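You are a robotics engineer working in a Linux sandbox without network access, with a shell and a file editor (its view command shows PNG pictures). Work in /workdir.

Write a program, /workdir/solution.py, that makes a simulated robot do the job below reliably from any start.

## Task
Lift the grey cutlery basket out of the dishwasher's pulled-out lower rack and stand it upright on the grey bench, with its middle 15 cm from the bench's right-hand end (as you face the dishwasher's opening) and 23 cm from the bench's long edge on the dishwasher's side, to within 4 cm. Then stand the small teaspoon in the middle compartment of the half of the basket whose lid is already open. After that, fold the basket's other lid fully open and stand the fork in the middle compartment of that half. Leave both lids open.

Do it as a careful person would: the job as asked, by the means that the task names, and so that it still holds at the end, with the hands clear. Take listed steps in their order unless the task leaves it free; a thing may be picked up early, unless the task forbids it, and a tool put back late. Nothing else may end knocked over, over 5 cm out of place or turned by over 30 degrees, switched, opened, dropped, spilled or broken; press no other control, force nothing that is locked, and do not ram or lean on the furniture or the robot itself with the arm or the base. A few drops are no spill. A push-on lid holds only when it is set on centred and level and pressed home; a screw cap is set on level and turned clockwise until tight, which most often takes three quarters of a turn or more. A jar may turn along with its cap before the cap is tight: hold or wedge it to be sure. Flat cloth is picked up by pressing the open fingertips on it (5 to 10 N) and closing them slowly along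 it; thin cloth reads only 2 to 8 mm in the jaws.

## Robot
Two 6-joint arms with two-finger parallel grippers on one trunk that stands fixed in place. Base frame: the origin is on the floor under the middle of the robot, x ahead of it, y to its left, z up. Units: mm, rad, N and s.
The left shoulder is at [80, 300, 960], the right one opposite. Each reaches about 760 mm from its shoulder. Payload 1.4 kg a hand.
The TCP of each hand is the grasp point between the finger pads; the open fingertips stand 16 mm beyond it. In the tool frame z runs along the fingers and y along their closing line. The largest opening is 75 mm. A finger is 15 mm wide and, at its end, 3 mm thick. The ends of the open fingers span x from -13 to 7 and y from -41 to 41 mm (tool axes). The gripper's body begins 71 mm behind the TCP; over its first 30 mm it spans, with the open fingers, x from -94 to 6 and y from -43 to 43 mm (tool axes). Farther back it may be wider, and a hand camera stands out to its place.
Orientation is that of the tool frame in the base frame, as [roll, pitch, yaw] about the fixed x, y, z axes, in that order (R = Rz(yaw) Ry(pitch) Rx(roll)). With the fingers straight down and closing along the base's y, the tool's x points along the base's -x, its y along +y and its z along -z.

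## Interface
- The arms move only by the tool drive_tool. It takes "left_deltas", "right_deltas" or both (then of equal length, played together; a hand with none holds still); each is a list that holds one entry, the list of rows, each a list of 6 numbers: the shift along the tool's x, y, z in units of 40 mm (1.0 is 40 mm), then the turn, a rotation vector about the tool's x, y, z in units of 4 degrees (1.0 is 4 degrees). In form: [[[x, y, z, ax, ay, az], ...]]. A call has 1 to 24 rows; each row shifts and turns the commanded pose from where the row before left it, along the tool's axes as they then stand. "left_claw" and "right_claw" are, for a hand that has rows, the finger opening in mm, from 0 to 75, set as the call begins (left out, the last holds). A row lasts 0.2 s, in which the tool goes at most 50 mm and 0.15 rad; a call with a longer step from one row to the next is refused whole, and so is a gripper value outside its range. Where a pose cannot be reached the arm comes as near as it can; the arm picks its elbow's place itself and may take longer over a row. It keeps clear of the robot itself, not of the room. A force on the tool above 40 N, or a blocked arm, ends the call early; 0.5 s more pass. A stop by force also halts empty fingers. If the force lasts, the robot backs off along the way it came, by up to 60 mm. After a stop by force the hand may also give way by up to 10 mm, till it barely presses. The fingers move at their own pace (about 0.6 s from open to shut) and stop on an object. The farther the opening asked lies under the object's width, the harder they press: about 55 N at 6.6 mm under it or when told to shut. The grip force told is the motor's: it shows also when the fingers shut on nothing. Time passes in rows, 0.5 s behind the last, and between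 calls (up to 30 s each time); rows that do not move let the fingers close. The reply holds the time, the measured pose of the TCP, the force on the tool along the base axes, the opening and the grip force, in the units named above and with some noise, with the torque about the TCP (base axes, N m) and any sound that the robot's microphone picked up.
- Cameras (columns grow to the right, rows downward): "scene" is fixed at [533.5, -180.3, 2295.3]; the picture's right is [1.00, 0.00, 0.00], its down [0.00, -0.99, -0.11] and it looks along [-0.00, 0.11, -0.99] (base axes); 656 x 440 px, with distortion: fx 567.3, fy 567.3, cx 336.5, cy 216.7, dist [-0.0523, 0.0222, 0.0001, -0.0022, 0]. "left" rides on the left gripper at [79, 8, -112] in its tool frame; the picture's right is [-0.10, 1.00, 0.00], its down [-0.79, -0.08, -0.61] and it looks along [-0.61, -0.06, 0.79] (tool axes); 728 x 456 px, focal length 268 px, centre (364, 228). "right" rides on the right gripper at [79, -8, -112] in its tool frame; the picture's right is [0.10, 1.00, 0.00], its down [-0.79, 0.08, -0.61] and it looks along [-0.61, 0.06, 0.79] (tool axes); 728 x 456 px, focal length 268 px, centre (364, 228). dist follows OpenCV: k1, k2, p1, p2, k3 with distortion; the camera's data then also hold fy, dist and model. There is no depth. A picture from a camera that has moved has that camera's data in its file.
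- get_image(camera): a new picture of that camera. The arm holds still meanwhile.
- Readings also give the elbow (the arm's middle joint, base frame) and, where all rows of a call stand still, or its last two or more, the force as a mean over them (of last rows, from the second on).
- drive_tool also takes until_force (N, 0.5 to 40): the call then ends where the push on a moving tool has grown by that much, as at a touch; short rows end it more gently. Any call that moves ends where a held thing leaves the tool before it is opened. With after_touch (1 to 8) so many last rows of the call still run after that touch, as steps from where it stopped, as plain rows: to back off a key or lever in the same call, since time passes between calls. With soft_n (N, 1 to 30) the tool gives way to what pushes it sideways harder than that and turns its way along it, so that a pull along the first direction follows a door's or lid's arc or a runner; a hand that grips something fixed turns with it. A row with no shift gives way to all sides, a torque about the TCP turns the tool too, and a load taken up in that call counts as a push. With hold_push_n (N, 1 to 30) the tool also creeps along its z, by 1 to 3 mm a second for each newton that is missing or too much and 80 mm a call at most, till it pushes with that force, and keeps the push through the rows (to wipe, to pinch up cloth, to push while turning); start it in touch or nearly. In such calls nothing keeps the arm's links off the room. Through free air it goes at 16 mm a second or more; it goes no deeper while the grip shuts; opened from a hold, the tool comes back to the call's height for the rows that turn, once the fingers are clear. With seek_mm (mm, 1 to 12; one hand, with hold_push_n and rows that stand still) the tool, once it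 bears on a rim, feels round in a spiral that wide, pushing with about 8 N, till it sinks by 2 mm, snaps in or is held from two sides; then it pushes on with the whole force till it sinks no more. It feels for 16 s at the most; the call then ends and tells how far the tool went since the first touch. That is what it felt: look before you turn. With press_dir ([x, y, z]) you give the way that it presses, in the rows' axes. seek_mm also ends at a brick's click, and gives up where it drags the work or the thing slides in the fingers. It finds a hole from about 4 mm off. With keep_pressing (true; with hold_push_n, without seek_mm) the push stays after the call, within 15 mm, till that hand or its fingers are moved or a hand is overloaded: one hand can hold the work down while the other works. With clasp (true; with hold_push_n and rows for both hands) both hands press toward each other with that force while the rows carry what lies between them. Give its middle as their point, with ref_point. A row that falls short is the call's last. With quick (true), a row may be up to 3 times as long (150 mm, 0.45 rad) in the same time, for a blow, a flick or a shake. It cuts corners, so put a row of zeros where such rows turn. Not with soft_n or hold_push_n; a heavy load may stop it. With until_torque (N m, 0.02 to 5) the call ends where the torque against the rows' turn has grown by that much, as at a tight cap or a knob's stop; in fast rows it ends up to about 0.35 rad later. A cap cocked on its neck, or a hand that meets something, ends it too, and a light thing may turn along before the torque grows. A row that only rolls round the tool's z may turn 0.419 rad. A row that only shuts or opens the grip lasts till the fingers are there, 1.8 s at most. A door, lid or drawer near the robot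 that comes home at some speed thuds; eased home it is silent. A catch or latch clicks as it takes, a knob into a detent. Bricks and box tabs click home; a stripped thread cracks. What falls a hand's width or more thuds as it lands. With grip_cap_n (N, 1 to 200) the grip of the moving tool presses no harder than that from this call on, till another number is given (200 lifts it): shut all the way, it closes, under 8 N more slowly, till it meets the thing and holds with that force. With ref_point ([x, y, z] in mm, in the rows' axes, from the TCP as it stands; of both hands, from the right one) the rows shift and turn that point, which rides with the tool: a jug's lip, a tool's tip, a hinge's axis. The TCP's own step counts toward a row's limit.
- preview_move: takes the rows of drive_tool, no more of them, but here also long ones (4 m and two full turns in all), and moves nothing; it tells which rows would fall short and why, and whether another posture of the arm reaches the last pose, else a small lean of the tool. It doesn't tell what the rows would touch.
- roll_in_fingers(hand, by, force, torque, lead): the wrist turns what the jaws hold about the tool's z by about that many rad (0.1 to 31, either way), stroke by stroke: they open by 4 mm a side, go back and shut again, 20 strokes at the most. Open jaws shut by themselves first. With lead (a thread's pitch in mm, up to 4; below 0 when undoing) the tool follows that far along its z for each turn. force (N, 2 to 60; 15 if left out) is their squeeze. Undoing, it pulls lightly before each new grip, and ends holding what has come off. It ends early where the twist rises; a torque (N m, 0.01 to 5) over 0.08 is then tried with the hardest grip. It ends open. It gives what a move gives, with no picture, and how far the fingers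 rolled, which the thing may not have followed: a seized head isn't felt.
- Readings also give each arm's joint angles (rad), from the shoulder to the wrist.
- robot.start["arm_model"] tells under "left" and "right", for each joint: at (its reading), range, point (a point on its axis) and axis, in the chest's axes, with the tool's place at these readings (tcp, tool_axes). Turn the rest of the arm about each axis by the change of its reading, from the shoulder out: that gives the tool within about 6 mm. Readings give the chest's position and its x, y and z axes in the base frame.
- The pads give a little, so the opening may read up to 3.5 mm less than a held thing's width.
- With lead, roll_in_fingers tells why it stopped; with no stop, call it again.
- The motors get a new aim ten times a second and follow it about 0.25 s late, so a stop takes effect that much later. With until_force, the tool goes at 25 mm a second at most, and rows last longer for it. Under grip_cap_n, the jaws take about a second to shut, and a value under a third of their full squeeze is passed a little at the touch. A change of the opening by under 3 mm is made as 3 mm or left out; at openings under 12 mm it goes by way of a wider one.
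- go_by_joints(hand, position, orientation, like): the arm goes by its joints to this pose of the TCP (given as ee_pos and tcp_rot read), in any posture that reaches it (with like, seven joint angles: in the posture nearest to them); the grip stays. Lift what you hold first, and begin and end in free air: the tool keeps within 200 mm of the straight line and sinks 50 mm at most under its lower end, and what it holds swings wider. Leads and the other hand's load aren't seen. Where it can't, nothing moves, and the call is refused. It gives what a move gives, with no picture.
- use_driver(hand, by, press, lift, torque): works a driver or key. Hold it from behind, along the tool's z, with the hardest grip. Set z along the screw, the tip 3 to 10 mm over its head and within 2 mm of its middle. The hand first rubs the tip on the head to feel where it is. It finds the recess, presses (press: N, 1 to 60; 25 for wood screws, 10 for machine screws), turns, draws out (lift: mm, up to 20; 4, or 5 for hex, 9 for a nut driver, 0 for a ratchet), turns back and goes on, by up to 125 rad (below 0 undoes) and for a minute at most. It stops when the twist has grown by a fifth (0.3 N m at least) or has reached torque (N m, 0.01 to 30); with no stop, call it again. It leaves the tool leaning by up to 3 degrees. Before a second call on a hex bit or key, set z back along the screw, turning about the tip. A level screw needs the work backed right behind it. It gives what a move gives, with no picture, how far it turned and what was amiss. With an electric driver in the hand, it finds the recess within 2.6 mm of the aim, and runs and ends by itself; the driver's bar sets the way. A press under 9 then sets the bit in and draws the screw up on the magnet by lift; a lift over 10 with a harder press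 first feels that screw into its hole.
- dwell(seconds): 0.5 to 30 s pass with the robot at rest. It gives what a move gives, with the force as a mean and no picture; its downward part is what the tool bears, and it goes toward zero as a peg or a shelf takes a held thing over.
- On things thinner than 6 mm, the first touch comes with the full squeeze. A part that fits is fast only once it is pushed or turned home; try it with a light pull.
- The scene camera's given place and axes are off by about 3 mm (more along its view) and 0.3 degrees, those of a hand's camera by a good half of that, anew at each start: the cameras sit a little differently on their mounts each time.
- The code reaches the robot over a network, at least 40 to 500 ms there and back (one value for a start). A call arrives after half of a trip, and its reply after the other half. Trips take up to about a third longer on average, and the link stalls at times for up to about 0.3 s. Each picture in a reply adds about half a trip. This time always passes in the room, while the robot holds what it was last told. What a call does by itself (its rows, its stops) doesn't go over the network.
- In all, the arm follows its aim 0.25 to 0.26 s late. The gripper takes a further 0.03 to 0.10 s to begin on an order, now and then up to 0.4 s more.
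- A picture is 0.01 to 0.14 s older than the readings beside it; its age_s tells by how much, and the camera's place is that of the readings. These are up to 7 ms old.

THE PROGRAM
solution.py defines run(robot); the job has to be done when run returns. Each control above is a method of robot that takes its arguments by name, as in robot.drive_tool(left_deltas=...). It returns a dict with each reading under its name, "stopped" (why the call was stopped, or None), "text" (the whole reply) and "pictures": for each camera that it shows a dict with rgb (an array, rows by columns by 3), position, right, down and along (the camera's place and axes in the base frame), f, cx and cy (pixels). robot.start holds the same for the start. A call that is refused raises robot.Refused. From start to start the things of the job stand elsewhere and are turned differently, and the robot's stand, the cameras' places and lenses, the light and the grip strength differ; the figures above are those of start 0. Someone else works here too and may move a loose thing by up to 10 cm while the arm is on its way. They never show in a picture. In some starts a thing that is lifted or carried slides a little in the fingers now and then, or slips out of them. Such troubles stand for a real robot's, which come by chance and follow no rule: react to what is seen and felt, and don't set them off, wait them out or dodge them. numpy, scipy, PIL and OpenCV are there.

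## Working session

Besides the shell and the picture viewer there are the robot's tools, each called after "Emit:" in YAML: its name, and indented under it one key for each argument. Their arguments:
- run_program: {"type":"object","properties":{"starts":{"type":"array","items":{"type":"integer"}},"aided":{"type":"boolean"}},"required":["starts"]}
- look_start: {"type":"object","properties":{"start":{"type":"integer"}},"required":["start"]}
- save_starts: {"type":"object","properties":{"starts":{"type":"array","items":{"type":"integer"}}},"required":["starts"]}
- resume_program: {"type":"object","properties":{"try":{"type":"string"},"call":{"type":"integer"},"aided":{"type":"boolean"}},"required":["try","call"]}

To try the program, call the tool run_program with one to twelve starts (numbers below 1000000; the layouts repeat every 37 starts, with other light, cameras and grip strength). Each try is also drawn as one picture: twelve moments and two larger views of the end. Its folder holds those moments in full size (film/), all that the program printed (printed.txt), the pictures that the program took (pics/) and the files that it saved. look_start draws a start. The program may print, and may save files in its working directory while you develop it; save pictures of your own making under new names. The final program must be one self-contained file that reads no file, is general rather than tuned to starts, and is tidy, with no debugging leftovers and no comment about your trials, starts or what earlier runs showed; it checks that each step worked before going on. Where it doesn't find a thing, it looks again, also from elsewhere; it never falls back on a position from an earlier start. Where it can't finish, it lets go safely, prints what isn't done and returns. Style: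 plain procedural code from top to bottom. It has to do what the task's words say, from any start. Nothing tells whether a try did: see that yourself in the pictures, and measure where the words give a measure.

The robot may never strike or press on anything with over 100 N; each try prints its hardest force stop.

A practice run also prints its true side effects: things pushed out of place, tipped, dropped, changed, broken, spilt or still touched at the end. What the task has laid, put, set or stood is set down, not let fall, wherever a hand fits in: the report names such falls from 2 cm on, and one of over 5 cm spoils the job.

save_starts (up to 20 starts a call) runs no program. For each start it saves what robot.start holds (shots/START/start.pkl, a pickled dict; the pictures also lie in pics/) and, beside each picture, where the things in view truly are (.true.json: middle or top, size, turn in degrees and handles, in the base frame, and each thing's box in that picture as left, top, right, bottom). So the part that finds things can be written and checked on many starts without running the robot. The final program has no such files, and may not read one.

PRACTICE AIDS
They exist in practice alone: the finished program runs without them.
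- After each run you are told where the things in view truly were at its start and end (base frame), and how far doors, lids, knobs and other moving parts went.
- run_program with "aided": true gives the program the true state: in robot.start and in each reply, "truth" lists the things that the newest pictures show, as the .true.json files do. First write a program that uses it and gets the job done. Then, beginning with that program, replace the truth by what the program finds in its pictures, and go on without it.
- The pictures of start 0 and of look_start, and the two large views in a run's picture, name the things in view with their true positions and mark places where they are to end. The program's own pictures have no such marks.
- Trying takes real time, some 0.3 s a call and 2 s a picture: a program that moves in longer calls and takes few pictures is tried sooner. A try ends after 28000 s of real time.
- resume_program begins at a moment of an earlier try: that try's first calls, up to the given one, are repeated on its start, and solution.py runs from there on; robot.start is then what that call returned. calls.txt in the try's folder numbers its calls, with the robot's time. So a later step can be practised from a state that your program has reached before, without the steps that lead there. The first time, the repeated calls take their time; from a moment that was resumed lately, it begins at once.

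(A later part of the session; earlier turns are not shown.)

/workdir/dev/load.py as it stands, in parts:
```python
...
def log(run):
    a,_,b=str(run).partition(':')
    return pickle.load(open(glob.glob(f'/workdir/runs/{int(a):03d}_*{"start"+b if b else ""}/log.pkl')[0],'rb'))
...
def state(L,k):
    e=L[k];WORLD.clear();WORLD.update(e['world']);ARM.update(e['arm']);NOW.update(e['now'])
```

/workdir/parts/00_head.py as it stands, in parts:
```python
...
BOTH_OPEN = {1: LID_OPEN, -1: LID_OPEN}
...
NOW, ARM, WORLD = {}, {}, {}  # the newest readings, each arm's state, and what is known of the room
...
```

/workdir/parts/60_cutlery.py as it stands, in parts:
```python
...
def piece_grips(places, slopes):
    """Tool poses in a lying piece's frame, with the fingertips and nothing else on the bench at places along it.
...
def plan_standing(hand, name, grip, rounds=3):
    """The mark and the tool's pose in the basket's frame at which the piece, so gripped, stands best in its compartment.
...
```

Emit:
run_program:
  starts: [49,37,64,51,45,42,91,53]
  aided: true

```text
start 49: the program ran to its end; ended at 647 s after 452 calls; force stops 1, the hardest at 40 N; side effects: none; picture: runs/027_start49/film.png
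truly, at the start (base frame, mm): cutlery basket middle [746.0, -286.0, 946.0], turned 165.0 degrees; loading bench top [1050.0, 35.0, 710.0], turned -180.0 degrees; teaspoon middle [393.0, 112.0, 717.0], turned 73.0 degrees; right basket lid middle [699.0, -274.0, 965.0], turned to -0.0 degrees (shut 0.0, open 86.0); fork middle [332.0, 281.0, 721.0], turned -153.0 degrees; basket middle right well top [709.0, -276.0, 840.0], turned 165.0 degrees; steel dishwasher lower rack middle [760.0, -342.0, 880.0], slid to 525.0 (shut 0.0, open 525.0); left basket lid middle [760.0, -290.0, 1001.0], turned to 86.0 degrees (shut 0.0, open 86.0); steel dishwasher door middle [767.0, -316.0, 764.0], turned to 90.0 degrees (shut 0.0, open 90.0)
truly, at the end (base frame, mm): cutlery basket middle [746.0, -286.0, 946.0], turned 165.0 degrees; loading bench top [1050.0, 35.0, 710.0], turned -180.0 degrees; teaspoon middle [472.0, 122.0, 717.0], turned 37.0 degrees; right basket lid middle [699.0, -274.0, 965.0], turned to -0.0 degrees (shut 0.0, open 86.0); fork middle [332.0, 281.0, 721.0], turned -153.0 degrees; basket middle right well top [709.0, -276.0, 840.0], turned 165.0 degrees; steel dishwasher tablet cover middle [803.0, -72.0, 814.0], slid to 66.0 (shut 0.0, open 66.0)
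truly, parts that move: right basket lid turns from 0 (shut) to 86 (open) degrees: -0 at the start, -0 to -0 on the way, -0 at the end; steel dishwasher lower rack slides from 0 (shut) to 525 (open) mm: 525 at the start, 525 to 525 on the way, 525 at the end; left basket lid turns from 0 (shut) to 86 (open) degrees: 86 at the start, 86 to 86 on the way, 86 at the end; steel dishwasher door turns from 0 (shut) to 90 (open) degrees: 90 at the start, 90 to 90 on the way, 90 at the end; steel dishwasher tablet cover slides from 0 (shut) to 66 (open) mm: 66 at the start, 66 to 66 on the way, 66 at the end; steel dishwasher programme dial turns from 0 (shut) to 135 (open) degrees: 90 at the start, 90 to 90 on the way, 90 at the end
fork', np.float64(0.24), array([323., 267.])), ('fork', np.float64(0.11), array([240., 217.])), ('teaspoon', np.float64(0.08), array([362., 118.]))]
find fork [325.1 281.2 710. ] [('fork', np.float64(0.63), array([324., 276.])), ('teaspoon', np.float64(0.19), array([248., 227.])), ('fork', np.float64(0.12), array([391., 220.]))]
RESULT 15,0 64 -0.8 [15.1, 8.1, 8.1, (0, 15.0)]
trouble 0 48 [] the left arm cannot follow the line
find teaspoon [386.5 112.8 710. ] [('teaspoon', np.float64(0.55), array([385., 106.])), ('fork', np.float64(0.44), array([321., 269.])), ('fork', np.float64(0.09), array([242., 217.]))]
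teaspoon seen [379.3 102.3 713.8] 76.48536434781518
teaspoon tracked [380.8  99.2 713.6] 77.01550550429633 0.18410576240254464
58 touch l t 110.9 p [370.6  56.4 722.1] err [-0.1  1.1  6.6] [0.4 0.  0.2] F [-2.0, 1.5, 4.9] open 49.7
sits [-44.7  -1.1   8.6] [-45.   0.  16.] 7.9
in hand 0.68 [ 3.7  0.  -0.2] [ 0.3  0.  -0.7]
RESULT 0 48 -1.1 [0.0, 0.0, (18, 23.0)]
RESULT 0,15,0 64 -0.8 [7.7, 14.8, 8.1, 8.1, (5, 17.0)]
RESULT 0,15,0 48 0.2 [0.0, 14.8, 0.0, 0.0, (5, 16.0)]
RESULT 15,0 48 -0.3 [15.5, 0.0, 0.0, (0, 14.0)]
RESULT 0,15,0 56 -2.7 [0.0, 15.0, 0.0, 0.0, (0, 14.0)]
RESULT 0 64 -2.4 [0.0, 0.0, (0, 14.0)]
RESULT 15,0 48 2.4 [15.3, 0.0, 0.0, (0, 14.0)]
RESULT 0,15,0 56 3.3 [7.8, 14.8, 7.9, 7.9, (1, 15.0)]
RESULT 15,0 64 -2.4 [15.5, 7.7, 7.7, (14, 22.0)]
RESULT 0 56 -1.1 [7.7, 7.8, (23, 25.0)]
trouble 0 48 [] the left arm cannot follow the line
find teaspoon [432.9 158.6 710. ] [('teaspoon', np.float64(0.57), array([432., 165.])), ('fork', np.float64(0.32), array([330., 287.]))]
RESULT 0 48 -3.4 [1.7, 1.7, (84, 57.0)]
trouble 0,15,0 48 [] lost
While coming free: the left arm was stopped: stopped in row 15 (left hand): the force on the tool passed its limit at 40 N (the readings are from after the stop); the commanded pose is now the measured one
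find teaspoon [452.  136.9 710. ] [('teaspoon', np.float64(0.52), array([451., 144.])), ('fork', np.float64(0.51), array([325., 287.]))]
RESULT 0,15,0 48 0.2 [7.8, 14.8, 7.7, 7.7, (20, 27.0)]
trouble 15,0 56 [] the left arm cannot follow the line
find teaspoon [458.9 130.6 710. ] [('teaspoon', np.float64(0.58), array([462., 127.])), ('fork', np.float64(0.36), array([331., 274.]))]
RESULT 15,0 56 -0.8 [15.0, 7.5, 7.5, (16, 23.0)]
RESULT 0 64 2.9 [7.5, 7.7, (22, 27.0)]
RESULT 0,15,0 64 -0.2 [7.7, 14.8, 7.8, 7.8, (16, 24.0)]
RESULT 0 56 -0.6 [7.2, 7.2, (15, 22.0)]
RESULT 15,0 56 1.7 [15.5, 7.3, 7.3, (17, 24.0)]

start 37: the program ran to its end; ended at 911 s after 330 calls; force stops 0; side effects: none; picture: runs/027_start37/film.png
truly, at the start (base frame, mm): cutlery basket middle [696.0, -236.0, 946.0], turned 165.0 degrees; loading bench top [1000.0, 85.0, 710.0], turned -180.0 degrees; teaspoon middle [428.0, 250.0, 717.0], turned -57.0 degrees; right basket lid middle [649.0, -224.0, 965.0], turned to -0.0 degrees (shut 0.0, open 86.0); fork middle [223.0, 226.0, 721.0], turned 66.0 degrees; basket middle right well top [659.0, -226.0, 840.0], turned 165.0 degrees; steel dishwasher lower rack middle [710.0, -292.0, 880.0], slid to 525.0 (shut 0.0, open 525.0); left basket lid middle [710.0, -240.0, 1001.0], turned to 86.0 degrees (shut 0.0, open 86.0); steel dishwasher door middle [717.0, -266.0, 764.0], turned to 90.0 degrees (shut 0.0, open 90.0)
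truly, at the end (base frame, mm): cutlery basket middle [696.0, -236.0, 946.0], turned 165.0 degrees; loading bench top [1000.0, 85.0, 710.0], turned -180.0 degrees; teaspoon middle [431.0, 232.0, 717.0], turned -45.0 degrees; right basket lid middle [649.0, -224.0, 965.0], turned to -0.0 degrees (shut 0.0, open 86.0); fork middle [223.0, 226.0, 721.0], turned 66.0 degrees; basket middle right well top [659.0, -226.0, 840.0], turned 165.0 degrees
truly, parts that move: right basket lid turns from 0 (shut) to 86 (open) degrees: -0 at the start, -0 to -0 on the way, -0 at the end; steel dishwasher lower rack slides from 0 (shut) to 525 (open) mm: 525 at the start, 525 to 525 on the way, 525 at the end; left basket lid turns from 0 (shut) to 86 (open) degrees: 86 at the start, 86 to 86 on the way, 86 at the end; steel dishwasher door turns from 0 (shut) to 90 (open) degrees: 90 at the start, 90 to 90 on the way, 90 at the end; steel dishwasher tablet cover slides from 0 (shut) to 66 (open) mm: 66 at the start, 66 to 66 on the way, 66 at the end; steel dishwasher programme dial turns from 0 (shut) to 135 (open) degrees: 90 at the start, 90 to 90 on the way, 90 at the end
t arm cannot follow the line
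find teaspoon [436.2 225.8 710. ] [('teaspoon', np.float64(0.41), array([434., 222.])), ('fork', np.float64(0.1), array([274., 335.]))]
trouble 0,15,0 56 [] the left arm cannot follow the line
find teaspoon [436.4 225.6 710. ] [('teaspoon', np.float64(0.42), array([434., 222.])), ('fork', np.float64(0.11), array([273., 337.]))]
trouble 0,15,0 56 [] the left arm cannot follow the line
find teaspoon [436.5 225.6 710. ] [('teaspoon', np.float64(0.41), array([434., 221.])), ('fork', np.float64(0.1), array([273., 330.]))]
trouble 0,15,0 56 [] the left arm cannot follow the line
find teaspoon [436.2 225.6 710. ] [('teaspoon', np.float64(0.38), array([435., 221.]))]
trouble 0,15,0 56 [] the left arm cannot follow the line
find teaspoon [436.3 225.7 710. ] [('teaspoon', np.float64(0.43), array([434., 221.])), ('fork', np.float64(0.09), array([274., 337.]))]
trouble 0,15,0 56 [] the left arm cannot follow the line
find teaspoon [436.4 225.5 710. ] [('teaspoon', np.float64(0.4), array([433., 220.]))]
trouble 0,15,0 56 [] the left arm cannot follow the line
find teaspoon [436.3 225.7 710. ] [('teaspoon', np.float64(0.37), array([434., 219.]))]
trouble 0,15,0 56 [] the left arm cannot follow the line
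find teaspoon [436.4 225.5 710. ] [('teaspoon', np.float64(0.41), array([434., 221.])), ('fork', np.float64(0.13), array([276., 328.]))]
trouble 0,15,0 56 [] the left arm cannot follow the line
find teaspoon [436.3 225.7 710. ] [('teaspoon', np.float64(0.42), array([434., 219.]))]
trouble 0,15,0 56 [] the left arm cannot follow the line
find teaspoon [436.3 225.6 710. ] [('teaspoon', np.float64(0.42), array([433., 219.]))]
trouble 0,15,0 56 [] the left arm cannot follow the line
find teaspoon [436.3 225.6 710. ] [('teaspoon', np.float64(0.41), array([435., 219.])), ('teaspoon', np.float64(0.1), array([256., 298.])), ('fork', np.float64(0.09), array([278., 315.]))]
trouble 0,15,0 56 [] the left arm cannot follow the line
find teaspoon [436.5 225.5 710. ] [('teaspoon', np.float64(0.4), array([435., 220.])), ('teaspoon', np.float64(0.09), array([260., 277.]))]
trouble 0,15,0 56 [] the left arm cannot follow the line
find teaspoon [436.1 226.  710. ] [('teaspoon', np.float64(0.44), array([435., 218.]))]
trouble 0,15,0 56 [] the left arm cannot follow the line
find teaspoon [436. 226. 710.] [('teaspoon', np.float64(0.38), array([433., 218.])), ('fork', np.float64(0.11), array([276., 328.]))]
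trouble 0,15,0 56 [] the left arm cannot follow the line

start 64: the program ran to its end; ended at 952 s after 345 calls; force stops 0; side effects: none; picture: runs/027_start64/film.png
truly, at the start (base frame, mm): cutlery basket middle [746.0, -236.0, 946.0], turned 165.0 degrees; loading bench top [1050.0, 85.0, 710.0], turned -180.0 degrees; teaspoon middle [587.0, 198.0, 717.0], turned -49.0 degrees; right basket lid middle [699.0, -224.0, 965.0], turned to -0.0 degrees (shut 0.0, open 86.0); fork middle [366.0, 210.0, 721.0], turned 9.0 degrees; basket middle right well top [709.0, -226.0, 840.0], turned 165.0 degrees
truly, at the end (base frame, mm): cutlery basket middle [746.0, -236.0, 946.0], turned 165.0 degrees; loading bench top [1050.0, 85.0, 710.0], turned -180.0 degrees; teaspoon middle [534.0, 280.0, 717.0], turned -47.0 degrees; right basket lid middle [699.0, -224.0, 965.0], turned to -0.0 degrees (shut 0.0, open 86.0); fork middle [366.0, 210.0, 721.0], turned 9.0 degrees; basket middle right well top [709.0, -226.0, 840.0], turned 165.0 degrees
truly, parts that move: right basket lid turns from 0 (shut) to 86 (open) degrees: -0 at the start, -0 to -0 on the way, -0 at the end; steel dishwasher tablet cover slides from 0 (shut) to 66 (open) mm: 66 at the start, 66 to 66 on the way, 66 at the end; steel dishwasher cover release key slides from 0 (shut) to 2 (open) mm: -0 at the start, -0 to -0 on the way, -0 at the end
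, ('fork', np.float64(0.1), array([475., 353.])), ('fork', np.float64(0.09), array([483., 219.]))]
trouble 0 64 [] the left arm cannot follow the line
find teaspoon [535.4 275.7 710. ] [('teaspoon', np.float64(0.42), array([533., 276.])), ('fork', np.float64(0.14), array([485., 228.])), ('teaspoon', np.float64(0.11), array([469., 252.]))]
trouble 0 64 [] the left arm cannot follow the line
find teaspoon [535.5 275.6 710. ] [('teaspoon', np.float64(0.39), array([532., 275.])), ('fork', np.float64(0.14), array([484., 228.])), ('teaspoon', np.float64(0.12), array([465., 256.])), ('fork', np.float64(0.08), array([599., 175.]))]
trouble 0 64 [] the left arm cannot follow the line
find teaspoon [535.9 274.8 710. ] [('teaspoon', np.float64(0.37), array([531., 275.])), ('fork', np.float64(0.15), array([482., 228.])), ('teaspoon', np.float64(0.12), array([471., 246.])), ('fork', np.float64(0.11), array([476., 352.]))]
trouble 0 64 [] the left arm cannot follow the line
find teaspoon [535.6 275.4 710. ] [('teaspoon', np.float64(0.39), array([532., 275.])), ('fork', np.float64(0.12), array([486., 226.])), ('fork', np.float64(0.09), array([479., 354.]))]
trouble 0 64 [] the left arm cannot follow the line
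find teaspoon [535.6 275.4 710. ] [('teaspoon', np.float64(0.42), array([532., 275.])), ('fork', np.float64(0.15), array([484., 220.])), ('teaspoon', np.float64(0.12), array([471., 245.]))]
trouble 0 64 [] the left arm cannot follow the line
find teaspoon [535.7 275.3 710. ] [('teaspoon', np.float64(0.46), array([532., 274.])), ('fork', np.float64(0.4), array([364., 205.])), ('fork', np.float64(0.18), array([488., 222.])), ('teaspoon', np.float64(0.09), array([599., 209.]))]
trouble 0 64 [] the left arm cannot follow the line
find teaspoon [535.9 274.8 710. ] [('teaspoon', np.float64(0.39), array([532., 275.])), ('fork', np.float64(0.11), array([485., 227.]))]
trouble 0 64 [] the left arm cannot follow the line
find teaspoon [535.6 275.3 710. ] [('teaspoon', np.float64(0.42), array([532., 275.])), ('fork', np.float64(0.13), array([483., 228.]))]
trouble 0 64 [] the left arm cannot follow the line
find teaspoon [535.5 275.4 710. ] [('teaspoon', np.float64(0.42), array([532., 275.])), ('fork', np.float64(0.1), array([486., 226.]))]
trouble 0 64 [] the left arm cannot follow the line
find teaspoon [535.5 276.4 710. ] [('teaspoon', np.float64(0.36), array([532., 275.])), ('fork', np.float64(0.11), array([490., 221.]))]
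trouble 0 64 [] the left arm cannot follow the line

start 51: the program ran to its end; ended at 925 s after 331 calls; force stops 0; side effects: none; picture: runs/027_start51/film.png
truly, at the start (base frame, mm): cutlery basket middle [696.0, -236.0, 946.0], turned 165.0 degrees; loading bench top [1000.0, 85.0, 710.0], turned -180.0 degrees; teaspoon middle [522.0, 174.0, 717.0], turned -40.0 degrees; right basket lid middle [649.0, -224.0, 965.0], turned to -0.0 degrees (shut 0.0, open 86.0); fork middle [261.0, 250.0, 721.0], turned 146.0 degrees; basket middle right well top [659.0, -226.0, 840.0], turned 165.0 degrees; steel dishwasher lower rack middle [710.0, -292.0, 880.0], slid to 525.0 (shut 0.0, open 525.0); left basket lid middle [710.0, -240.0, 1001.0], turned to 86.0 degrees (shut 0.0, open 86.0); steel dishwasher door middle [717.0, -266.0, 764.0], turned to 90.0 degrees (shut 0.0, open 90.0)
truly, at the end (base frame, mm): cutlery basket middle [696.0, -236.0, 946.0], turned 165.0 degrees; loading bench top [1000.0, 85.0, 710.0], turned -180.0 degrees; teaspoon middle [459.0, 177.0, 717.0], turned -44.0 degrees; right basket lid middle [649.0, -224.0, 965.0], turned to -0.0 degrees (shut 0.0, open 86.0); fork middle [261.0, 250.0, 721.0], turned 146.0 degrees; basket middle right well top [659.0, -226.0, 840.0], turned 165.0 degrees; steel dishwasher tablet cover middle [753.0, -22.0, 814.0], slid to 66.0 (shut 0.0, open 66.0)
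truly, parts that move: right basket lid turns from 0 (shut) to 86 (open) degrees: -0 at the start, -0 to -0 on the way, -0 at the end; steel dishwasher lower rack slides from 0 (shut) to 525 (open) mm: 525 at the start, 525 to 525 on the way, 525 at the end; left basket lid turns from 0 (shut) to 86 (open) degrees: 86 at the start, 86 to 86 on the way, 86 at the end; steel dishwasher door turns from 0 (shut) to 90 (open) degrees: 90 at the start, 90 to 90 on the way, 90 at the end; steel dishwasher tablet cover slides from 0 (shut) to 66 (open) mm: 66 at the start, 66 to 66 on the way, 66 at the end; steel dishwasher cover release key slides from 0 (shut) to 2 (open) mm: -0 at the start, -0 to -0 on the way, -0 at the end
y([343., 205.]))]
trouble 15,0 56 [] the left arm cannot follow the line
find teaspoon [454.3 176.1 710. ] [('teaspoon', np.float64(0.52), array([458., 177.])), ('fork', np.float64(0.34), array([263., 251.])), ('fork', np.float64(0.13), array([559., 118.]))]
trouble 15,0 56 [] the left arm cannot follow the line
find teaspoon [454.  176.4 710. ] [('teaspoon', np.float64(0.52), array([459., 176.])), ('fork', np.float64(0.35), array([263., 250.])), ('fork', np.float64(0.18), array([566., 115.])), ('fork', np.float64(0.08), array([342., 205.]))]
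trouble 15,0 56 [] the left arm cannot follow the line
find teaspoon [454.  176.6 710. ] [('teaspoon', np.float64(0.52), array([461., 177.])), ('fork', np.float64(0.48), array([264., 253.])), ('fork', np.float64(0.1), array([347., 205.]))]
trouble 15,0 56 [] the left arm cannot follow the line
find teaspoon [453.9 176.7 710. ] [('teaspoon', np.float64(0.53), array([461., 177.])), ('fork', np.float64(0.46), array([265., 252.])), ('fork', np.float64(0.1), array([345., 206.]))]
trouble 15,0 56 [] the left arm cannot follow the line
find teaspoon [454.3 176.  710. ] [('teaspoon', np.float64(0.51), array([460., 177.])), ('fork', np.float64(0.45), array([262., 252.])), ('fork', np.float64(0.13), array([560., 117.])), ('fork', np.float64(0.1), array([334., 195.]))]
trouble 15,0 56 [] the left arm cannot follow the line
find teaspoon [454.  176.8 710. ] [('teaspoon', np.float64(0.52), array([458., 179.])), ('teaspoon', np.float64(0.23), array([270., 249.])), ('fork', np.float64(0.15), array([565., 117.]))]
trouble 15,0 56 [] the left arm cannot follow the line
find teaspoon [454.1 176.  710. ] [('teaspoon', np.float64(0.49), array([459., 178.])), ('teaspoon', np.float64(0.26), array([265., 251.])), ('teaspoon', np.float64(0.18), array([532., 122.]))]
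trouble 15,0 56 [] the left arm cannot follow the line
find teaspoon [454.  176.8 710. ] [('teaspoon', np.float64(0.52), array([459., 177.])), ('teaspoon', np.float64(0.23), array([266., 249.]))]
trouble 15,0 56 [] the left arm cannot follow the line
find teaspoon [454.4 176.1 710. ] [('fork', np.float64(0.54), array([264., 253.])), ('teaspoon', np.float64(0.52), array([461., 178.])), ('fork', np.float64(0.09), array([348., 204.]))]
trouble 15,0 56 [] the left arm cannot follow the line
find teaspoon [454.3 176.1 710. ] [('teaspoon', np.float64(0.51), array([458., 179.])), ('teaspoon', np.float64(0.25), array([271., 249.]))]
trouble 15,0 56 [] the left arm cannot follow the line

start 45: the program ran to its end; ended at 795 s after 505 calls; force stops 2, the hardest at 40 N; side effects: none; picture: runs/027_start45/film.png
truly, at the start (base frame, mm): cutlery basket middle [696.0, -236.0, 946.0], turned 165.0 degrees; loading bench top [1000.0, 85.0, 710.0], turned -180.0 degrees; teaspoon middle [559.0, 200.0, 717.0], turned 11.0 degrees; right basket lid middle [649.0, -224.0, 965.0], turned to -0.0 degrees (shut 0.0, open 86.0); fork middle [334.0, 124.0, 721.0], turned 3.0 degrees; basket middle right well top [659.0, -226.0, 840.0], turned 165.0 degrees; steel dishwasher lower rack middle [710.0, -292.0, 880.0], slid to 525.0 (shut 0.0, open 525.0); left basket lid middle [710.0, -240.0, 1001.0], turned to 86.0 degrees (shut 0.0, open 86.0); steel dishwasher door middle [717.0, -266.0, 764.0], turned to 90.0 degrees (shut 0.0, open 90.0)
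truly, at the end (base frame, mm): cutlery basket middle [696.0, -236.0, 946.0], turned 165.0 degrees; loading bench top [1000.0, 85.0, 710.0], turned -180.0 degrees; teaspoon middle [582.0, 207.0, 717.0], turned -65.0 degrees; right basket lid middle [649.0, -224.0, 965.0], turned to -0.0 degrees (shut 0.0, open 86.0); fork middle [334.0, 124.0, 721.0], turned 3.0 degrees; steel dishwasher tablet cover middle [753.0, -22.0, 814.0], slid to 66.0 (shut 0.0, open 66.0); steel dishwasher cover release key middle [865.0, -52.0, 812.0], slid to -0.0 (shut 0.0, open 2.0)
truly, parts that move: right basket lid turns from 0 (shut) to 86 (open) degrees: -0 at the start, -0 to -0 on the way, -0 at the end; steel dishwasher lower rack slides from 0 (shut) to 525 (open) mm: 525 at the start, 525 to 525 on the way, 525 at the end; left basket lid turns from 0 (shut) to 86 (open) degrees: 86 at the start, 86 to 86 on the way, 86 at the end; steel dishwasher door turns from 0 (shut) to 90 (open) degrees: 90 at the start, 90 to 90 on the way, 90 at the end; steel dishwasher tablet cover slides from 0 (shut) to 66 (open) mm: 66 at the start, 66 to 66 on the way, 66 at the end; steel dishwasher cover release key slides from 0 (shut) to 2 (open) mm: -0 at the start, -0 to -0 on the way, -0 at the end; steel dishwasher programme dial turns from 0 (shut) to 135 (open) degrees: 90 at the start, 90 to 90 on the way, 90 at the end
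nd teaspoon [562.2 199.5 710. ] [('teaspoon', np.float64(0.56), array([569., 201.])), ('fork', np.float64(0.11), array([581., 174.]))]
trouble 0,15,0 64 [] the left arm cannot follow the line
find teaspoon [562.2 199.5 710. ] [('teaspoon', np.float64(0.51), array([569., 201.])), ('teaspoon', np.float64(0.13), array([463., 154.])), ('teaspoon', np.float64(0.11), array([586., 171.]))]
teaspoon seen [563.6 199.8 716.1] 12.659618724896728
teaspoon tracked [568.7 198.2 715.1] 11.961842631840907 0.5509618680438836
55 touch l t 138.0 p [539.3 193.1 731.9] err [0.2 1.2 6.5] [-0.2 -0.1  0.1] F [-4.1, 0.4, 4.8] open 50.0
sits [-29.3   1.5  16.7] [-30.2   0.   16.4] 6.6
in hand 0.0 [0. 0. 0.] [0. 0. 0.]
RESULT 0,15,0 64 -1.6 [7.8, 15.0, 7.8, 7.8, (4, 17.0)]
RESULT 0,15,0 56 3.2 [7.8, 14.8, 7.8, 7.8, (4, 18.0)]
RESULT 0 48 1.1 [7.8, 7.8, (5, 18.0)]
RESULT 0 56 1.8 [8.0, 8.0, (0, 15.0)]
RESULT 0 56 1.4 [7.8, 7.8, (1, 15.0)]
RESULT 0,15,0 56 -1.1 [8.2, 15.0, 8.0, 8.0, (3, 17.0)]
RESULT 15,0 56 -1.6 [14.6, 0.0, 0.0, (5, 16.0)]
RESULT 15,0 64 -0.7 [15.1, 7.8, 7.8, (4, 16.0)]
RESULT 0,15,0 64 -1.4 [1.4, 15.3, 7.8, 7.8, (3, 16.0)]
RESULT 0,15,0 48 2.0 [7.7, 14.6, 7.8, 7.8, (4, 17.0)]
RESULT 0,15,0 48 -0.7 [1.4, 15.3, 7.0, 6.8, (25, 26.0)]
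trouble 15,0 64 [] the left arm cannot follow the line
While coming free: the left arm was stopped: stopped in row 23 (left hand): the force on the tool passed its limit at 40 N (the readings are from after the stop); the commanded pose is now the measured one
find teaspoon [581.8 224.  710. ] [('teaspoon', np.float64(0.45), array([577., 189.])), ('fork', np.float64(0.12), array([638.,  93.])), ('teaspoon', np.float64(0.08), array([558., 172.]))]
RESULT 15,0 64 -3.8 [15.5, 1.9, 1.9, (86, 41.0)]
RESULT 15,0 56 -0.4 [14.8, 0.0, 0.0, (3, 16.0)]
RESULT 15,0 48 0.2 [15.0, 7.1, 7.1, (13, 22.0)]
trouble 0 64 [] the left arm cannot follow the line
While coming free: the left arm was stopped: stopped in row 11 (left hand): the force on the tool passed its limit at 40 N (the readings are from after the stop); the commanded pose is now the measured one
find teaspoon [572.9 209.8 710. ] [('teaspoon', np.float64(0.55), array([574., 197.])), ('fork', np.float64(0.14), array([614., 112.])), ('teaspoon', np.float64(0.1), array([555., 115.])), ('teaspoon', np.float64(0.09), array([552., 180.]))]
RESULT 0 64 -3.1 [0.0, 0.0, (0, 14.0)]
RESULT 15,0 48 0.6 [15.0, 7.8, 7.7, (3, 16.0)]
RESULT 0 48 0.7 [7.3, 7.3, (4, 18.0)]
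RESULT 0 64 -0.6 [7.8, 7.8, (5, 17.0)]

start 42: the program ran to its end; ended at 888 s after 454 calls; force stops 2, the hardest at 40 N; side effects: none; picture: runs/027_start42/film.png
truly, at the start (base frame, mm): cutlery basket middle [696.0, -286.0, 946.0], turned 165.0 degrees; loading bench top [1000.0, 35.0, 710.0], turned -180.0 degrees; teaspoon middle [509.0, 199.0, 717.0], turned 136.0 degrees; basket middle left well top [734.0, -296.0, 840.0], turned 165.0 degrees; right basket lid middle [649.0, -274.0, 965.0], turned to -0.0 degrees (shut 0.0, open 86.0); fork middle [321.0, 310.0, 721.0], turned -20.0 degrees; basket middle right well top [659.0, -276.0, 840.0], turned 165.0 degrees; steel dishwasher lower rack middle [710.0, -342.0, 880.0], slid to 525.0 (shut 0.0, open 525.0); left basket lid middle [710.0, -290.0, 1001.0], turned to 86.0 degrees (shut 0.0, open 86.0); steel dishwasher door middle [717.0, -316.0, 764.0], turned to 90.0 degrees (shut 0.0, open 90.0)
truly, at the end (base frame, mm): cutlery basket middle [696.0, -286.0, 946.0], turned 165.0 degrees; loading bench top [1000.0, 35.0, 710.0], turned -180.0 degrees; teaspoon middle [446.0, 124.0, 717.0], turned 61.0 degrees; right basket lid middle [649.0, -274.0, 965.0], turned to -0.0 degrees (shut 0.0, open 86.0); fork middle [321.0, 310.0, 721.0], turned -20.0 degrees; basket middle right well top [659.0, -276.0, 840.0], turned 165.0 degrees; steel dishwasher tablet cover middle [753.0, -72.0, 814.0], slid to 66.0 (shut 0.0, open 66.0)
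truly, parts that move: right basket lid turns from 0 (shut) to 86 (open) degrees: -0 at the start, -0 to -0 on the way, -0 at the end; steel dishwasher lower rack slides from 0 (shut) to 525 (open) mm: 525 at the start, 525 to 525 on the way, 525 at the end; left basket lid turns from 0 (shut) to 86 (open) degrees: 86 at the start, 86 to 86 on the way, 86 at the end; steel dishwasher door turns from 0 (shut) to 90 (open) degrees: 90 at the start, 90 to 90 on the way, 90 at the end; steel dishwasher tablet cover slides from 0 (shut) to 66 (open) mm: 66 at the start, 66 to 66 on the way, 66 at the end; steel dishwasher programme dial turns from 0 (shut) to 135 (open) degrees: 90 at the start, 90 to 90 on the way, 90 at the end
loat64(0.12), array([405., 255.])), ('fork', np.float64(0.08), array([419., 274.]))]
teaspoon seen [508.3 189.8 706.9] 136.15971127149544
teaspoon tracked [508.6 191.6 706. ] 136.50056375568354 0.3785884203535922
23 touch l t 46.9 p [520.8 181.4 724.5] err [1.1 0.3 8.3] [-0.2 -0.2  0. ] F [-6.6, 2.4, 5.8] open 49.9
sits [-19.5  -1.2  18.5] [-15.3   0.   16.1] 6.5
in hand 0.66 [ 4.8 -0.4 -0.9] [-0.  -0.1  0.9]
RESULT 15,0 56 -1.8 [14.9, 7.9, 7.9, (0, 14.0)]
RESULT 0 56 0.9 [7.9, 7.9, (1, 16.0)]
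RESULT 0,15,0 48 -1.9 [0.0, 14.9, 0.0, 0.0, (13, 21.0)]
RESULT 0,15,0 48 1.3 [0.0, 14.9, 0.0, 0.0, (13, 21.0)]
RESULT 0,15,0 56 -3.1 [7.7, 14.6, 7.7, 7.7, (13, 23.0)]
trouble 0 48 [] the left arm cannot follow the line
While coming free: the left arm was stopped: stopped in row 20 (left hand): the force on the tool passed its limit at 40 N (the readings are from after the stop); the commanded pose is now the measured one
find teaspoon [407.3 105.7 710. ] [('teaspoon', np.float64(0.47), array([408., 105.])), ('fork', np.float64(0.28), array([322., 302.]))]
RESULT 0 48 -2.5 [0.0, 0.0, (0, 14.0)]
RESULT 0,15,0 64 -1.4 [7.9, 14.9, 7.9, 7.9, (1, 15.0)]
RESULT 15,0 64 -2.3 [14.6, 7.9, 7.9, (1, 15.0)]
RESULT 15,0 48 -1.4 [14.9, 0.0, 0.0, (13, 21.0)]
RESULT 15,0 56 2.4 [14.6, 0.0, 0.0, (13, 21.0)]
RESULT 0 64 -0.8 [7.7, 7.7, (12, 20.0)]
RESULT 0 64 0.4 [7.4, 7.4, (13, 22.0)]
trouble 15,0 48 [] the left arm cannot follow the line
While coming free: the left arm was stopped: stopped in row 11 (left hand): the force on the tool passed its limit at 40 N (the readings are from after the stop); the commanded pose is now the measured one
find teaspoon [429.2 125.3 710. ] [('teaspoon', np.float64(0.48), array([428., 125.])), ('fork', np.float64(0.44), array([318., 308.]))]
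RESULT 15,0 48 3.1 [15.1, 0.0, 0.0, (13, 21.0)]
trouble 0,15,0 64 [] the left arm cannot follow the line
find teaspoon [429.1 125.2 710. ] [('teaspoon', np.float64(0.51), array([428., 126.])), ('fork', np.float64(0.4), array([317., 309.])), ('teaspoon', np.float64(0.08), array([482., 198.]))]
RESULT 0,15,0 64 -4.2 [7.4, 15.4, 0.0, 0.0, (18, 23.0)]
RESULT 0 56 -0.7 [7.0, 6.7, (12, 23.0)]
RESULT 0,15,0 56 -2.9 [7.0, 14.9, 7.7, 7.7, (19, 24.0)]
RESULT 15,0 64 2.1 [15.1, 7.2, 7.7, (22, 24.0)]
trouble 0 48 [] the left arm cannot follow the line
find teaspoon [442.9 124.3 710. ] [('teaspoon', np.float64(0.52), array([445., 119.])), ('fork', np.float64(0.22), array([325., 299.]))]
RESULT 0 48 -5.9 [0.0, 0.0, (13, 21.0)]

start 91: the program ran to its end; ended at 954 s after 544 calls; force stops 2, the hardest at 40 N; side effects: none; picture: runs/027_start91/film.png
truly, at the start (base frame, mm): cutlery basket middle [696.0, -236.0, 946.0], turned 165.0 degrees; loading bench top [1000.0, 85.0, 710.0], turned -180.0 degrees; teaspoon middle [413.0, 182.0, 717.0], turned -103.0 degrees; right basket lid middle [649.0, -224.0, 965.0], turned to -0.0 degrees (shut 0.0, open 86.0); fork middle [229.0, 208.0, 721.0], turned -56.0 degrees; basket middle right well top [659.0, -226.0, 840.0], turned 165.0 degrees; steel dishwasher lower rack middle [710.0, -292.0, 880.0], slid to 525.0 (shut 0.0, open 525.0); left basket lid middle [710.0, -240.0, 1001.0], turned to 86.0 degrees (shut 0.0, open 86.0); steel dishwasher door middle [717.0, -266.0, 764.0], turned to 90.0 degrees (shut 0.0, open 90.0)
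truly, at the end (base frame, mm): cutlery basket middle [696.0, -236.0, 946.0], turned 165.0 degrees; loading bench top [1000.0, 85.0, 710.0], turned -180.0 degrees; teaspoon middle [454.0, 170.0, 717.0], turned -89.0 degrees; right basket lid middle [649.0, -224.0, 965.0], turned to -0.0 degrees (shut 0.0, open 86.0); fork middle [229.0, 208.0, 721.0], turned -56.0 degrees; basket middle right well top [659.0, -226.0, 840.0], turned 165.0 degrees; steel dishwasher tablet cover middle [753.0, -22.0, 814.0], slid to 66.0 (shut 0.0, open 66.0)
truly, parts that move: right basket lid turns from 0 (shut) to 86 (open) degrees: -0 at the start, -0 to -0 on the way, -0 at the end; steel dishwasher lower rack slides from 0 (shut) to 525 (open) mm: 525 at the start, 525 to 525 on the way, 525 at the end; left basket lid turns from 0 (shut) to 86 (open) degrees: 86 at the start, 86 to 86 on the way, 86 at the end; steel dishwasher door turns from 0 (shut) to 90 (open) degrees: 90 at the start, 90 to 90 on the way, 90 at the end; steel dishwasher tablet cover slides from 0 (shut) to 66 (open) mm: 66 at the start, 66 to 66 on the way, 66 at the end; steel dishwasher programme dial turns from 0 (shut) to 135 (open) degrees: 90 at the start, 90 to 90 on the way, 90 at the end; steel dishwasher cover release key slides from 0 (shut) to 2 (open) mm: -0 at the start, -0 to -0 on the way, -0 at the end
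T 15,0 64 0.6 [14.8, 8.0, 8.0, (5, 18.0)]
RESULT 0,15,0 64 -0.3 [8.0, 14.8, 8.0, 8.0, (1, 15.0)]
RESULT 0,15,0 48 0.2 [8.0, 15.2, 8.0, 8.0, (6, 18.0)]
RESULT 0 64 0.5 [7.6, 7.6, (6, 17.0)]
trouble 0,15,0 48 [] the left arm cannot follow the line
find teaspoon [444.2 170.7 710. ] [('teaspoon', np.float64(0.54), array([447., 174.])), ('fork', np.float64(0.3), array([236., 209.])), ('teaspoon', np.float64(0.11), array([401.,  93.]))]
teaspoon seen [446.6 171.4 716.2] -122.78754476804015
teaspoon tracked [444.5 171.3 716.6] -123.35854161524941 0.39057860009574774
209 touch l t 377.2 p [470.9 208.9 730.8] err [1.6 0.  8.2] [ 0.  -0.6 -0.2] F [-1.6, 0.0, 5.2] open 50.2
sits [-45.9   1.1  14.2] [-45.   0.  16.] 7.6
in hand 0.69 [ 1.9 -0.1 -0. ] [ 0.2 -0.1  1.2]
RESULT 0,15,0 48 -1.5 [7.6, 14.8, 7.6, 7.6, (17, 23.0)]
trouble 0 56 [] the left arm cannot follow the line
find teaspoon [456.2 164.8 710. ] [('teaspoon', np.float64(0.52), array([457., 162.])), ('teaspoon', np.float64(0.13), array([478.,  68.])), ('teaspoon', np.float64(0.08), array([428., 151.]))]
RESULT 0 56 0.7 [7.2, 7.2, (16, 24.0)]
RESULT 15,0 48 2.4 [15.2, 8.0, 8.0, (1, 16.0)]
RESULT 15,0 48 -4.2 [15.2, 8.0, 8.0, (1, 15.0)]
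RESULT 0 48 -0.9 [8.0, 8.0, (2, 15.0)]
RESULT 0 64 3.8 [7.6, 1.1, (93, 37.0)]
RESULT 15,0 64 -1.7 [15.6, 7.6, 7.6, (12, 20.0)]
RESULT 0,15,0 64 1.6 [6.8, 15.2, 7.2, 6.8, (14, 23.0)]
trouble 15,0 56 [15.2, 7.2] the left arm was stopped: stopped in row 3 (left hand): the held thing left
While coming free: the left arm was stopped: stopped in row 20 (left hand): the force on the tool passed its limit at 40 N (the readings are from after the stop); the commanded pose is now the measured one
While coming free: the left arm was stopped: stopped in row 20 (left hand): the force on the tool passed its limit at 40 N (the readings are from after the stop); the commanded pose is now the measured one
find teaspoon [498.8 165.7 710. ] [('teaspoon', np.float64(0.56), array([501., 168.])), ('fork', np.float64(0.12), array([488.,  48.]))]
teaspoon seen [498.8 166.4 718.9] -109.18660582677364
teaspoon tracked [499.7 164.3 718.2] -108.70461419062386 0.3228670232687681
465 touch l t 870.5 p [514.6 208.8 732.1] err [-0.2 -0.3  6.7] [-0.1 -0.4 -0.3] F [-9.2, 0.1, 4.7] open 49.8
sits [-47.6   1.2  14. ] [-47.3   0.   17.2] 8.0
in hand 0.6 [ 1.8  0.7 -0.2] [0.2 0.  1.3]
RESULT 15,0 56 -0.6 [14.8, 8.0, 8.0, (2, 16.0)]
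RESULT 0 56 2.9 [8.0, 8.0, (6, 18.0)]
RESULT 15,0 56 0.3 [15.2, 8.0, 8.0, (1, 17.0)]

start 53: the program ran to its end; ended at 852 s after 494 calls; force stops 1, the hardest at 40 N; side effects: none; picture: runs/027_start53/film.png
truly, at the start (base frame, mm): cutlery basket middle [746.0, -286.0, 946.0], turned 165.0 degrees; loading bench top [1050.0, 35.0, 710.0], turned -180.0 degrees; teaspoon middle [463.0, 281.0, 717.0], turned 61.0 degrees; right basket lid middle [699.0, -274.0, 965.0], turned to -0.0 degrees (shut 0.0, open 86.0); fork middle [405.0, 75.0, 721.0], turned -169.0 degrees; basket middle right well top [709.0, -276.0, 840.0], turned 165.0 degrees; steel dishwasher lower rack middle [760.0, -342.0, 880.0], slid to 525.0 (shut 0.0, open 525.0); left basket lid middle [760.0, -290.0, 1001.0], turned to 86.0 degrees (shut 0.0, open 86.0); steel dishwasher door middle [767.0, -316.0, 764.0], turned to 90.0 degrees (shut 0.0, open 90.0)
truly, at the end (base frame, mm): cutlery basket middle [746.0, -286.0, 946.0], turned 165.0 degrees; loading bench top [1050.0, 35.0, 710.0], turned -180.0 degrees; teaspoon middle [497.0, 277.0, 717.0], turned -88.0 degrees; right basket lid middle [699.0, -274.0, 965.0], turned to -0.0 degrees (shut 0.0, open 86.0); fork middle [405.0, 75.0, 721.0], turned -169.0 degrees; basket middle right well top [709.0, -276.0, 840.0], turned 165.0 degrees; steel dishwasher programme dial middle [629.0, 2.0, 733.0], turned to 90.0 degrees (shut 0.0, open 135.0)
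truly, parts that move: right basket lid turns from 0 (shut) to 86 (open) degrees: -0 at the start, -0 to -0 on the way, -0 at the end; steel dishwasher lower rack slides from 0 (shut) to 525 (open) mm: 525 at the start, 525 to 525 on the way, 525 at the end; left basket lid turns from 0 (shut) to 86 (open) degrees: 86 at the start, 86 to 86 on the way, 86 at the end; steel dishwasher door turns from 0 (shut) to 90 (open) degrees: 90 at the start, 90 to 90 on the way, 90 at the end; steel dishwasher tablet cover slides from 0 (shut) to 66 (open) mm: 66 at the start, 66 to 66 on the way, 66 at the end; steel dishwasher programme dial turns from 0 (shut) to 135 (open) degrees: 90 at the start, 90 to 90 on the way, 90 at the end
find teaspoon [464.3 280.6 710. ] [('teaspoon', np.float64(0.49), array([459., 274.]))]
find fork [464.5 280.5 710. ] [('teaspoon', np.float64(0.55), array([457., 270.]))]
find fork [406.6  73.9 710. ] [('teaspoon', np.float64(0.49), array([460., 270.])), ('fork', np.float64(0.45), array([401.,  59.])), ('teaspoon', np.float64(0.11), array([287.,  63.]))]
RESULT 0,15,0 56 -0.2 [7.7, 14.8, 7.7, 7.7, (1, 17.0)]
RESULT 15,0 64 3.1 [15.3, 7.8, 7.8, (1, 15.0)]
RESULT 0,15,0 64 -4.6 [8.0, 15.0, 8.1, 8.0, (1, 17.0)]
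RESULT 0,15,0 64 1.0 [8.0, 15.1, 8.0, 8.0, (1, 16.0)]
RESULT 0,15,0 48 -1.1 [0.0, 15.0, 0.0, 0.0, (0, 14.0)]
RESULT 15,0 56 0.6 [15.4, 8.0, 8.0, (1, 16.0)]
RESULT 0,15,0 56 -0.6 [8.0, 15.0, 8.0, 8.0, (1, 16.0)]
RESULT 0,15,0 48 -1.9 [0.0, 15.0, 0.0, 0.0, (0, 14.0)]
trouble 15,0 56 [] the left arm cannot follow the line
While coming free: the left arm was stopped: stopped in row 4 (left hand): the force on the tool passed its limit at 40 N (the readings are from after the stop); the commanded pose is now the measured one
find teaspoon [489.2 279.8 710. ] [('teaspoon', np.float64(0.63), array([483., 270.]))]
teaspoon seen [480.7 272.8 716.3] 67.58731925934472
teaspoon tracked [486.4 269.2 715.4] 68.75254034133886 0.38261414261305754
248 touch l t 491.4 p [467.1 226.8 721. ] err [-3.  -0.5  7.6] [0.4 0.8 0.2] F [-7.3, 2.5, 6.9] open 49.6
sits [-46.2  -2.1   5.4] [-45.   0.  16.] 7.4
in hand 0.65 [-1.7  0.  -0.1] [ 0.2 -0.   0.7]
RESULT 15,0 56 0.4 [15.0, 8.0, 8.0, (5, 20.0)]
RESULT 15,0 48 2.8 [14.6, 8.0, 8.0, (3, 16.0)]
trouble 0 64 [] the left arm cannot follow the line
find teaspoon [482.9 275.4 710. ] [('teaspoon', np.float64(0.45), array([475., 267.]))]
RESULT 0 64 1.1 [7.8, 7.8, (2, 17.0)]
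RESULT 15,0 64 -0.3 [14.6, 7.7, 7.7, (7, 19.0)]
RESULT 0 56 0.7 [7.8, 7.8, (3, 17.0)]
RESULT 0 64 4.4 [7.8, 7.8, (2, 16.0)]
RESULT 0 56 3.7 [8.0, 8.0, (1, 15.0)]
trouble 15,0 48 [] the left arm cannot follow the line
find teaspoon [496.2 277.2 710. ] [('teaspoon', np.float64(0.42), array([490., 266.]))]
RESULT 15,0 48 -0.1 [14.8, 0.0, 0.0, (0, 14.0)]
RESULT 0 48 -4.5 [0.0, 0.0, (0, 14.0)]
RESULT 0 48 1.3 [0.0, 0.0, (5, 16.0)]
```

```bash
cd /workdir && export OMP_NUM_THREADS=1 OPENBLAS_NUM_THREADS=1 && cat > dev/t102.py <<'E'
exec(open('/workdir/dev/load.py').read())
for run in sys.argv[1:]:
    st,L=log(run);k=next(k for k,e in enumerate(L) if 'stand_piece' in e['where'] and e['call']=='get_image');state(L,k);print('==',run,WORLD['basket'][:3,3])
    for name,hand,places in (('teaspoon','left',(-48,-40,-32,-25,-15)),('fork','right',(-56,-45,-35,-25))):
        if name=='fork': WORLD['lids']=BOTH_OPEN;WORLD['standing']={'teaspoon':-1}
        for place in places:
            out=[]
            for s in (54,58,64,72,80,90):
                G=piece_grips([place],[s]);ms=[]
                for g in G:
                    m,w=plan_standing(hand,name,g);P=w@inv(g);ms.append('%.0f%s'%(m,'u' if g[2,0]<0 else ''))
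                out.append('%d:%s'%(s,'/'.join(ms)))
            print(name,place,'  '.join(out))
E
python3 dev/t102.py 25:49 25:37
```

```text
== 25:49 [378.9 -94.6 706.9]
teaspoon -48 54:12/-1u  58:12/-1u  64:12/-2u  72:12/-3u  80:8/-4u  90:3/-11u
teaspoon -40 54:12/-1u  58:11/-1u  64:9/-2u  72:7/-3u  80:3/-4u  90:0/-5u
teaspoon -32 54:9/-1u  58:7/-1u  64:4/-2u  72:3/-2u  80:-0/-5u  90:-0/-6u
teaspoon -25 54:4/-1u  58:4/-1u  64:2/-1u  72:-0/-3u  80:-0/-6u  90:0/-6u
teaspoon -15 54:-0/-3u  58:-0/-2u  64:-2/-4u  72:0/-5u  80:0/-5u  90:-1/-7u
fork -56 54:14/10u  58:14/10u  64:13/10u  72:14/5u  80:8/-0u  90:2/-9u
fork -45 54:14/9u  58:14/9u  64:13/10u  72:13/0u  80:13/-9u  90:2/-10u
fork -35 54:13/10u  58:13/7u  64:13/5u  72:13/-3u  80:12/-9u  90:0/-10u
fork -25 54:12/1u  58:13/-1u  64:13/-2u  72:12/-3u  80:9/-10u  90:-0/-11u
== 25:37 [335.4 -44.4 710.7]
teaspoon -48 54:12/-1u  58:12/-1u  64:12/-1u  72:12/-1u  80:7/-4u  90:3/-9u
teaspoon -40 54:12/-1u  58:10/-1u  64:9/-0u  72:7/-2u  80:3/-2u  90:0/-5u
teaspoon -32 54:9/-1u  58:7/-1u  64:4/-1u  72:3/-2u  80:0/-3u  90:-0/-5u
teaspoon -25 54:4/-1u  58:4/-1u  64:2/-1u  72:-0/-1u  80:-0/-4u  90:-1/-6u
teaspoon -15 54:-0/-2u  58:-0/-2u  64:-2/-3u  72:0/-3u  80:-0/-5u  90:-1/-7u
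fork -56 54:13/10u  58:13/9u  64:13/10u  72:14/4u  80:8/-1u  90:-1/-10u
fork -45 54:13/9u  58:13/10u  64:13/6u  72:13/-2u  80:13/-9u  90:-0/-11u
fork -35 54:14/7u  58:13/5u  64:13/4u  72:12/-4u  80:13/-9u  90:4/-12u
fork -25 54:12/-0u  58:13/-3u  64:13/-3u  72:11/-6u  80:9/-11u  90:2/-12u
```

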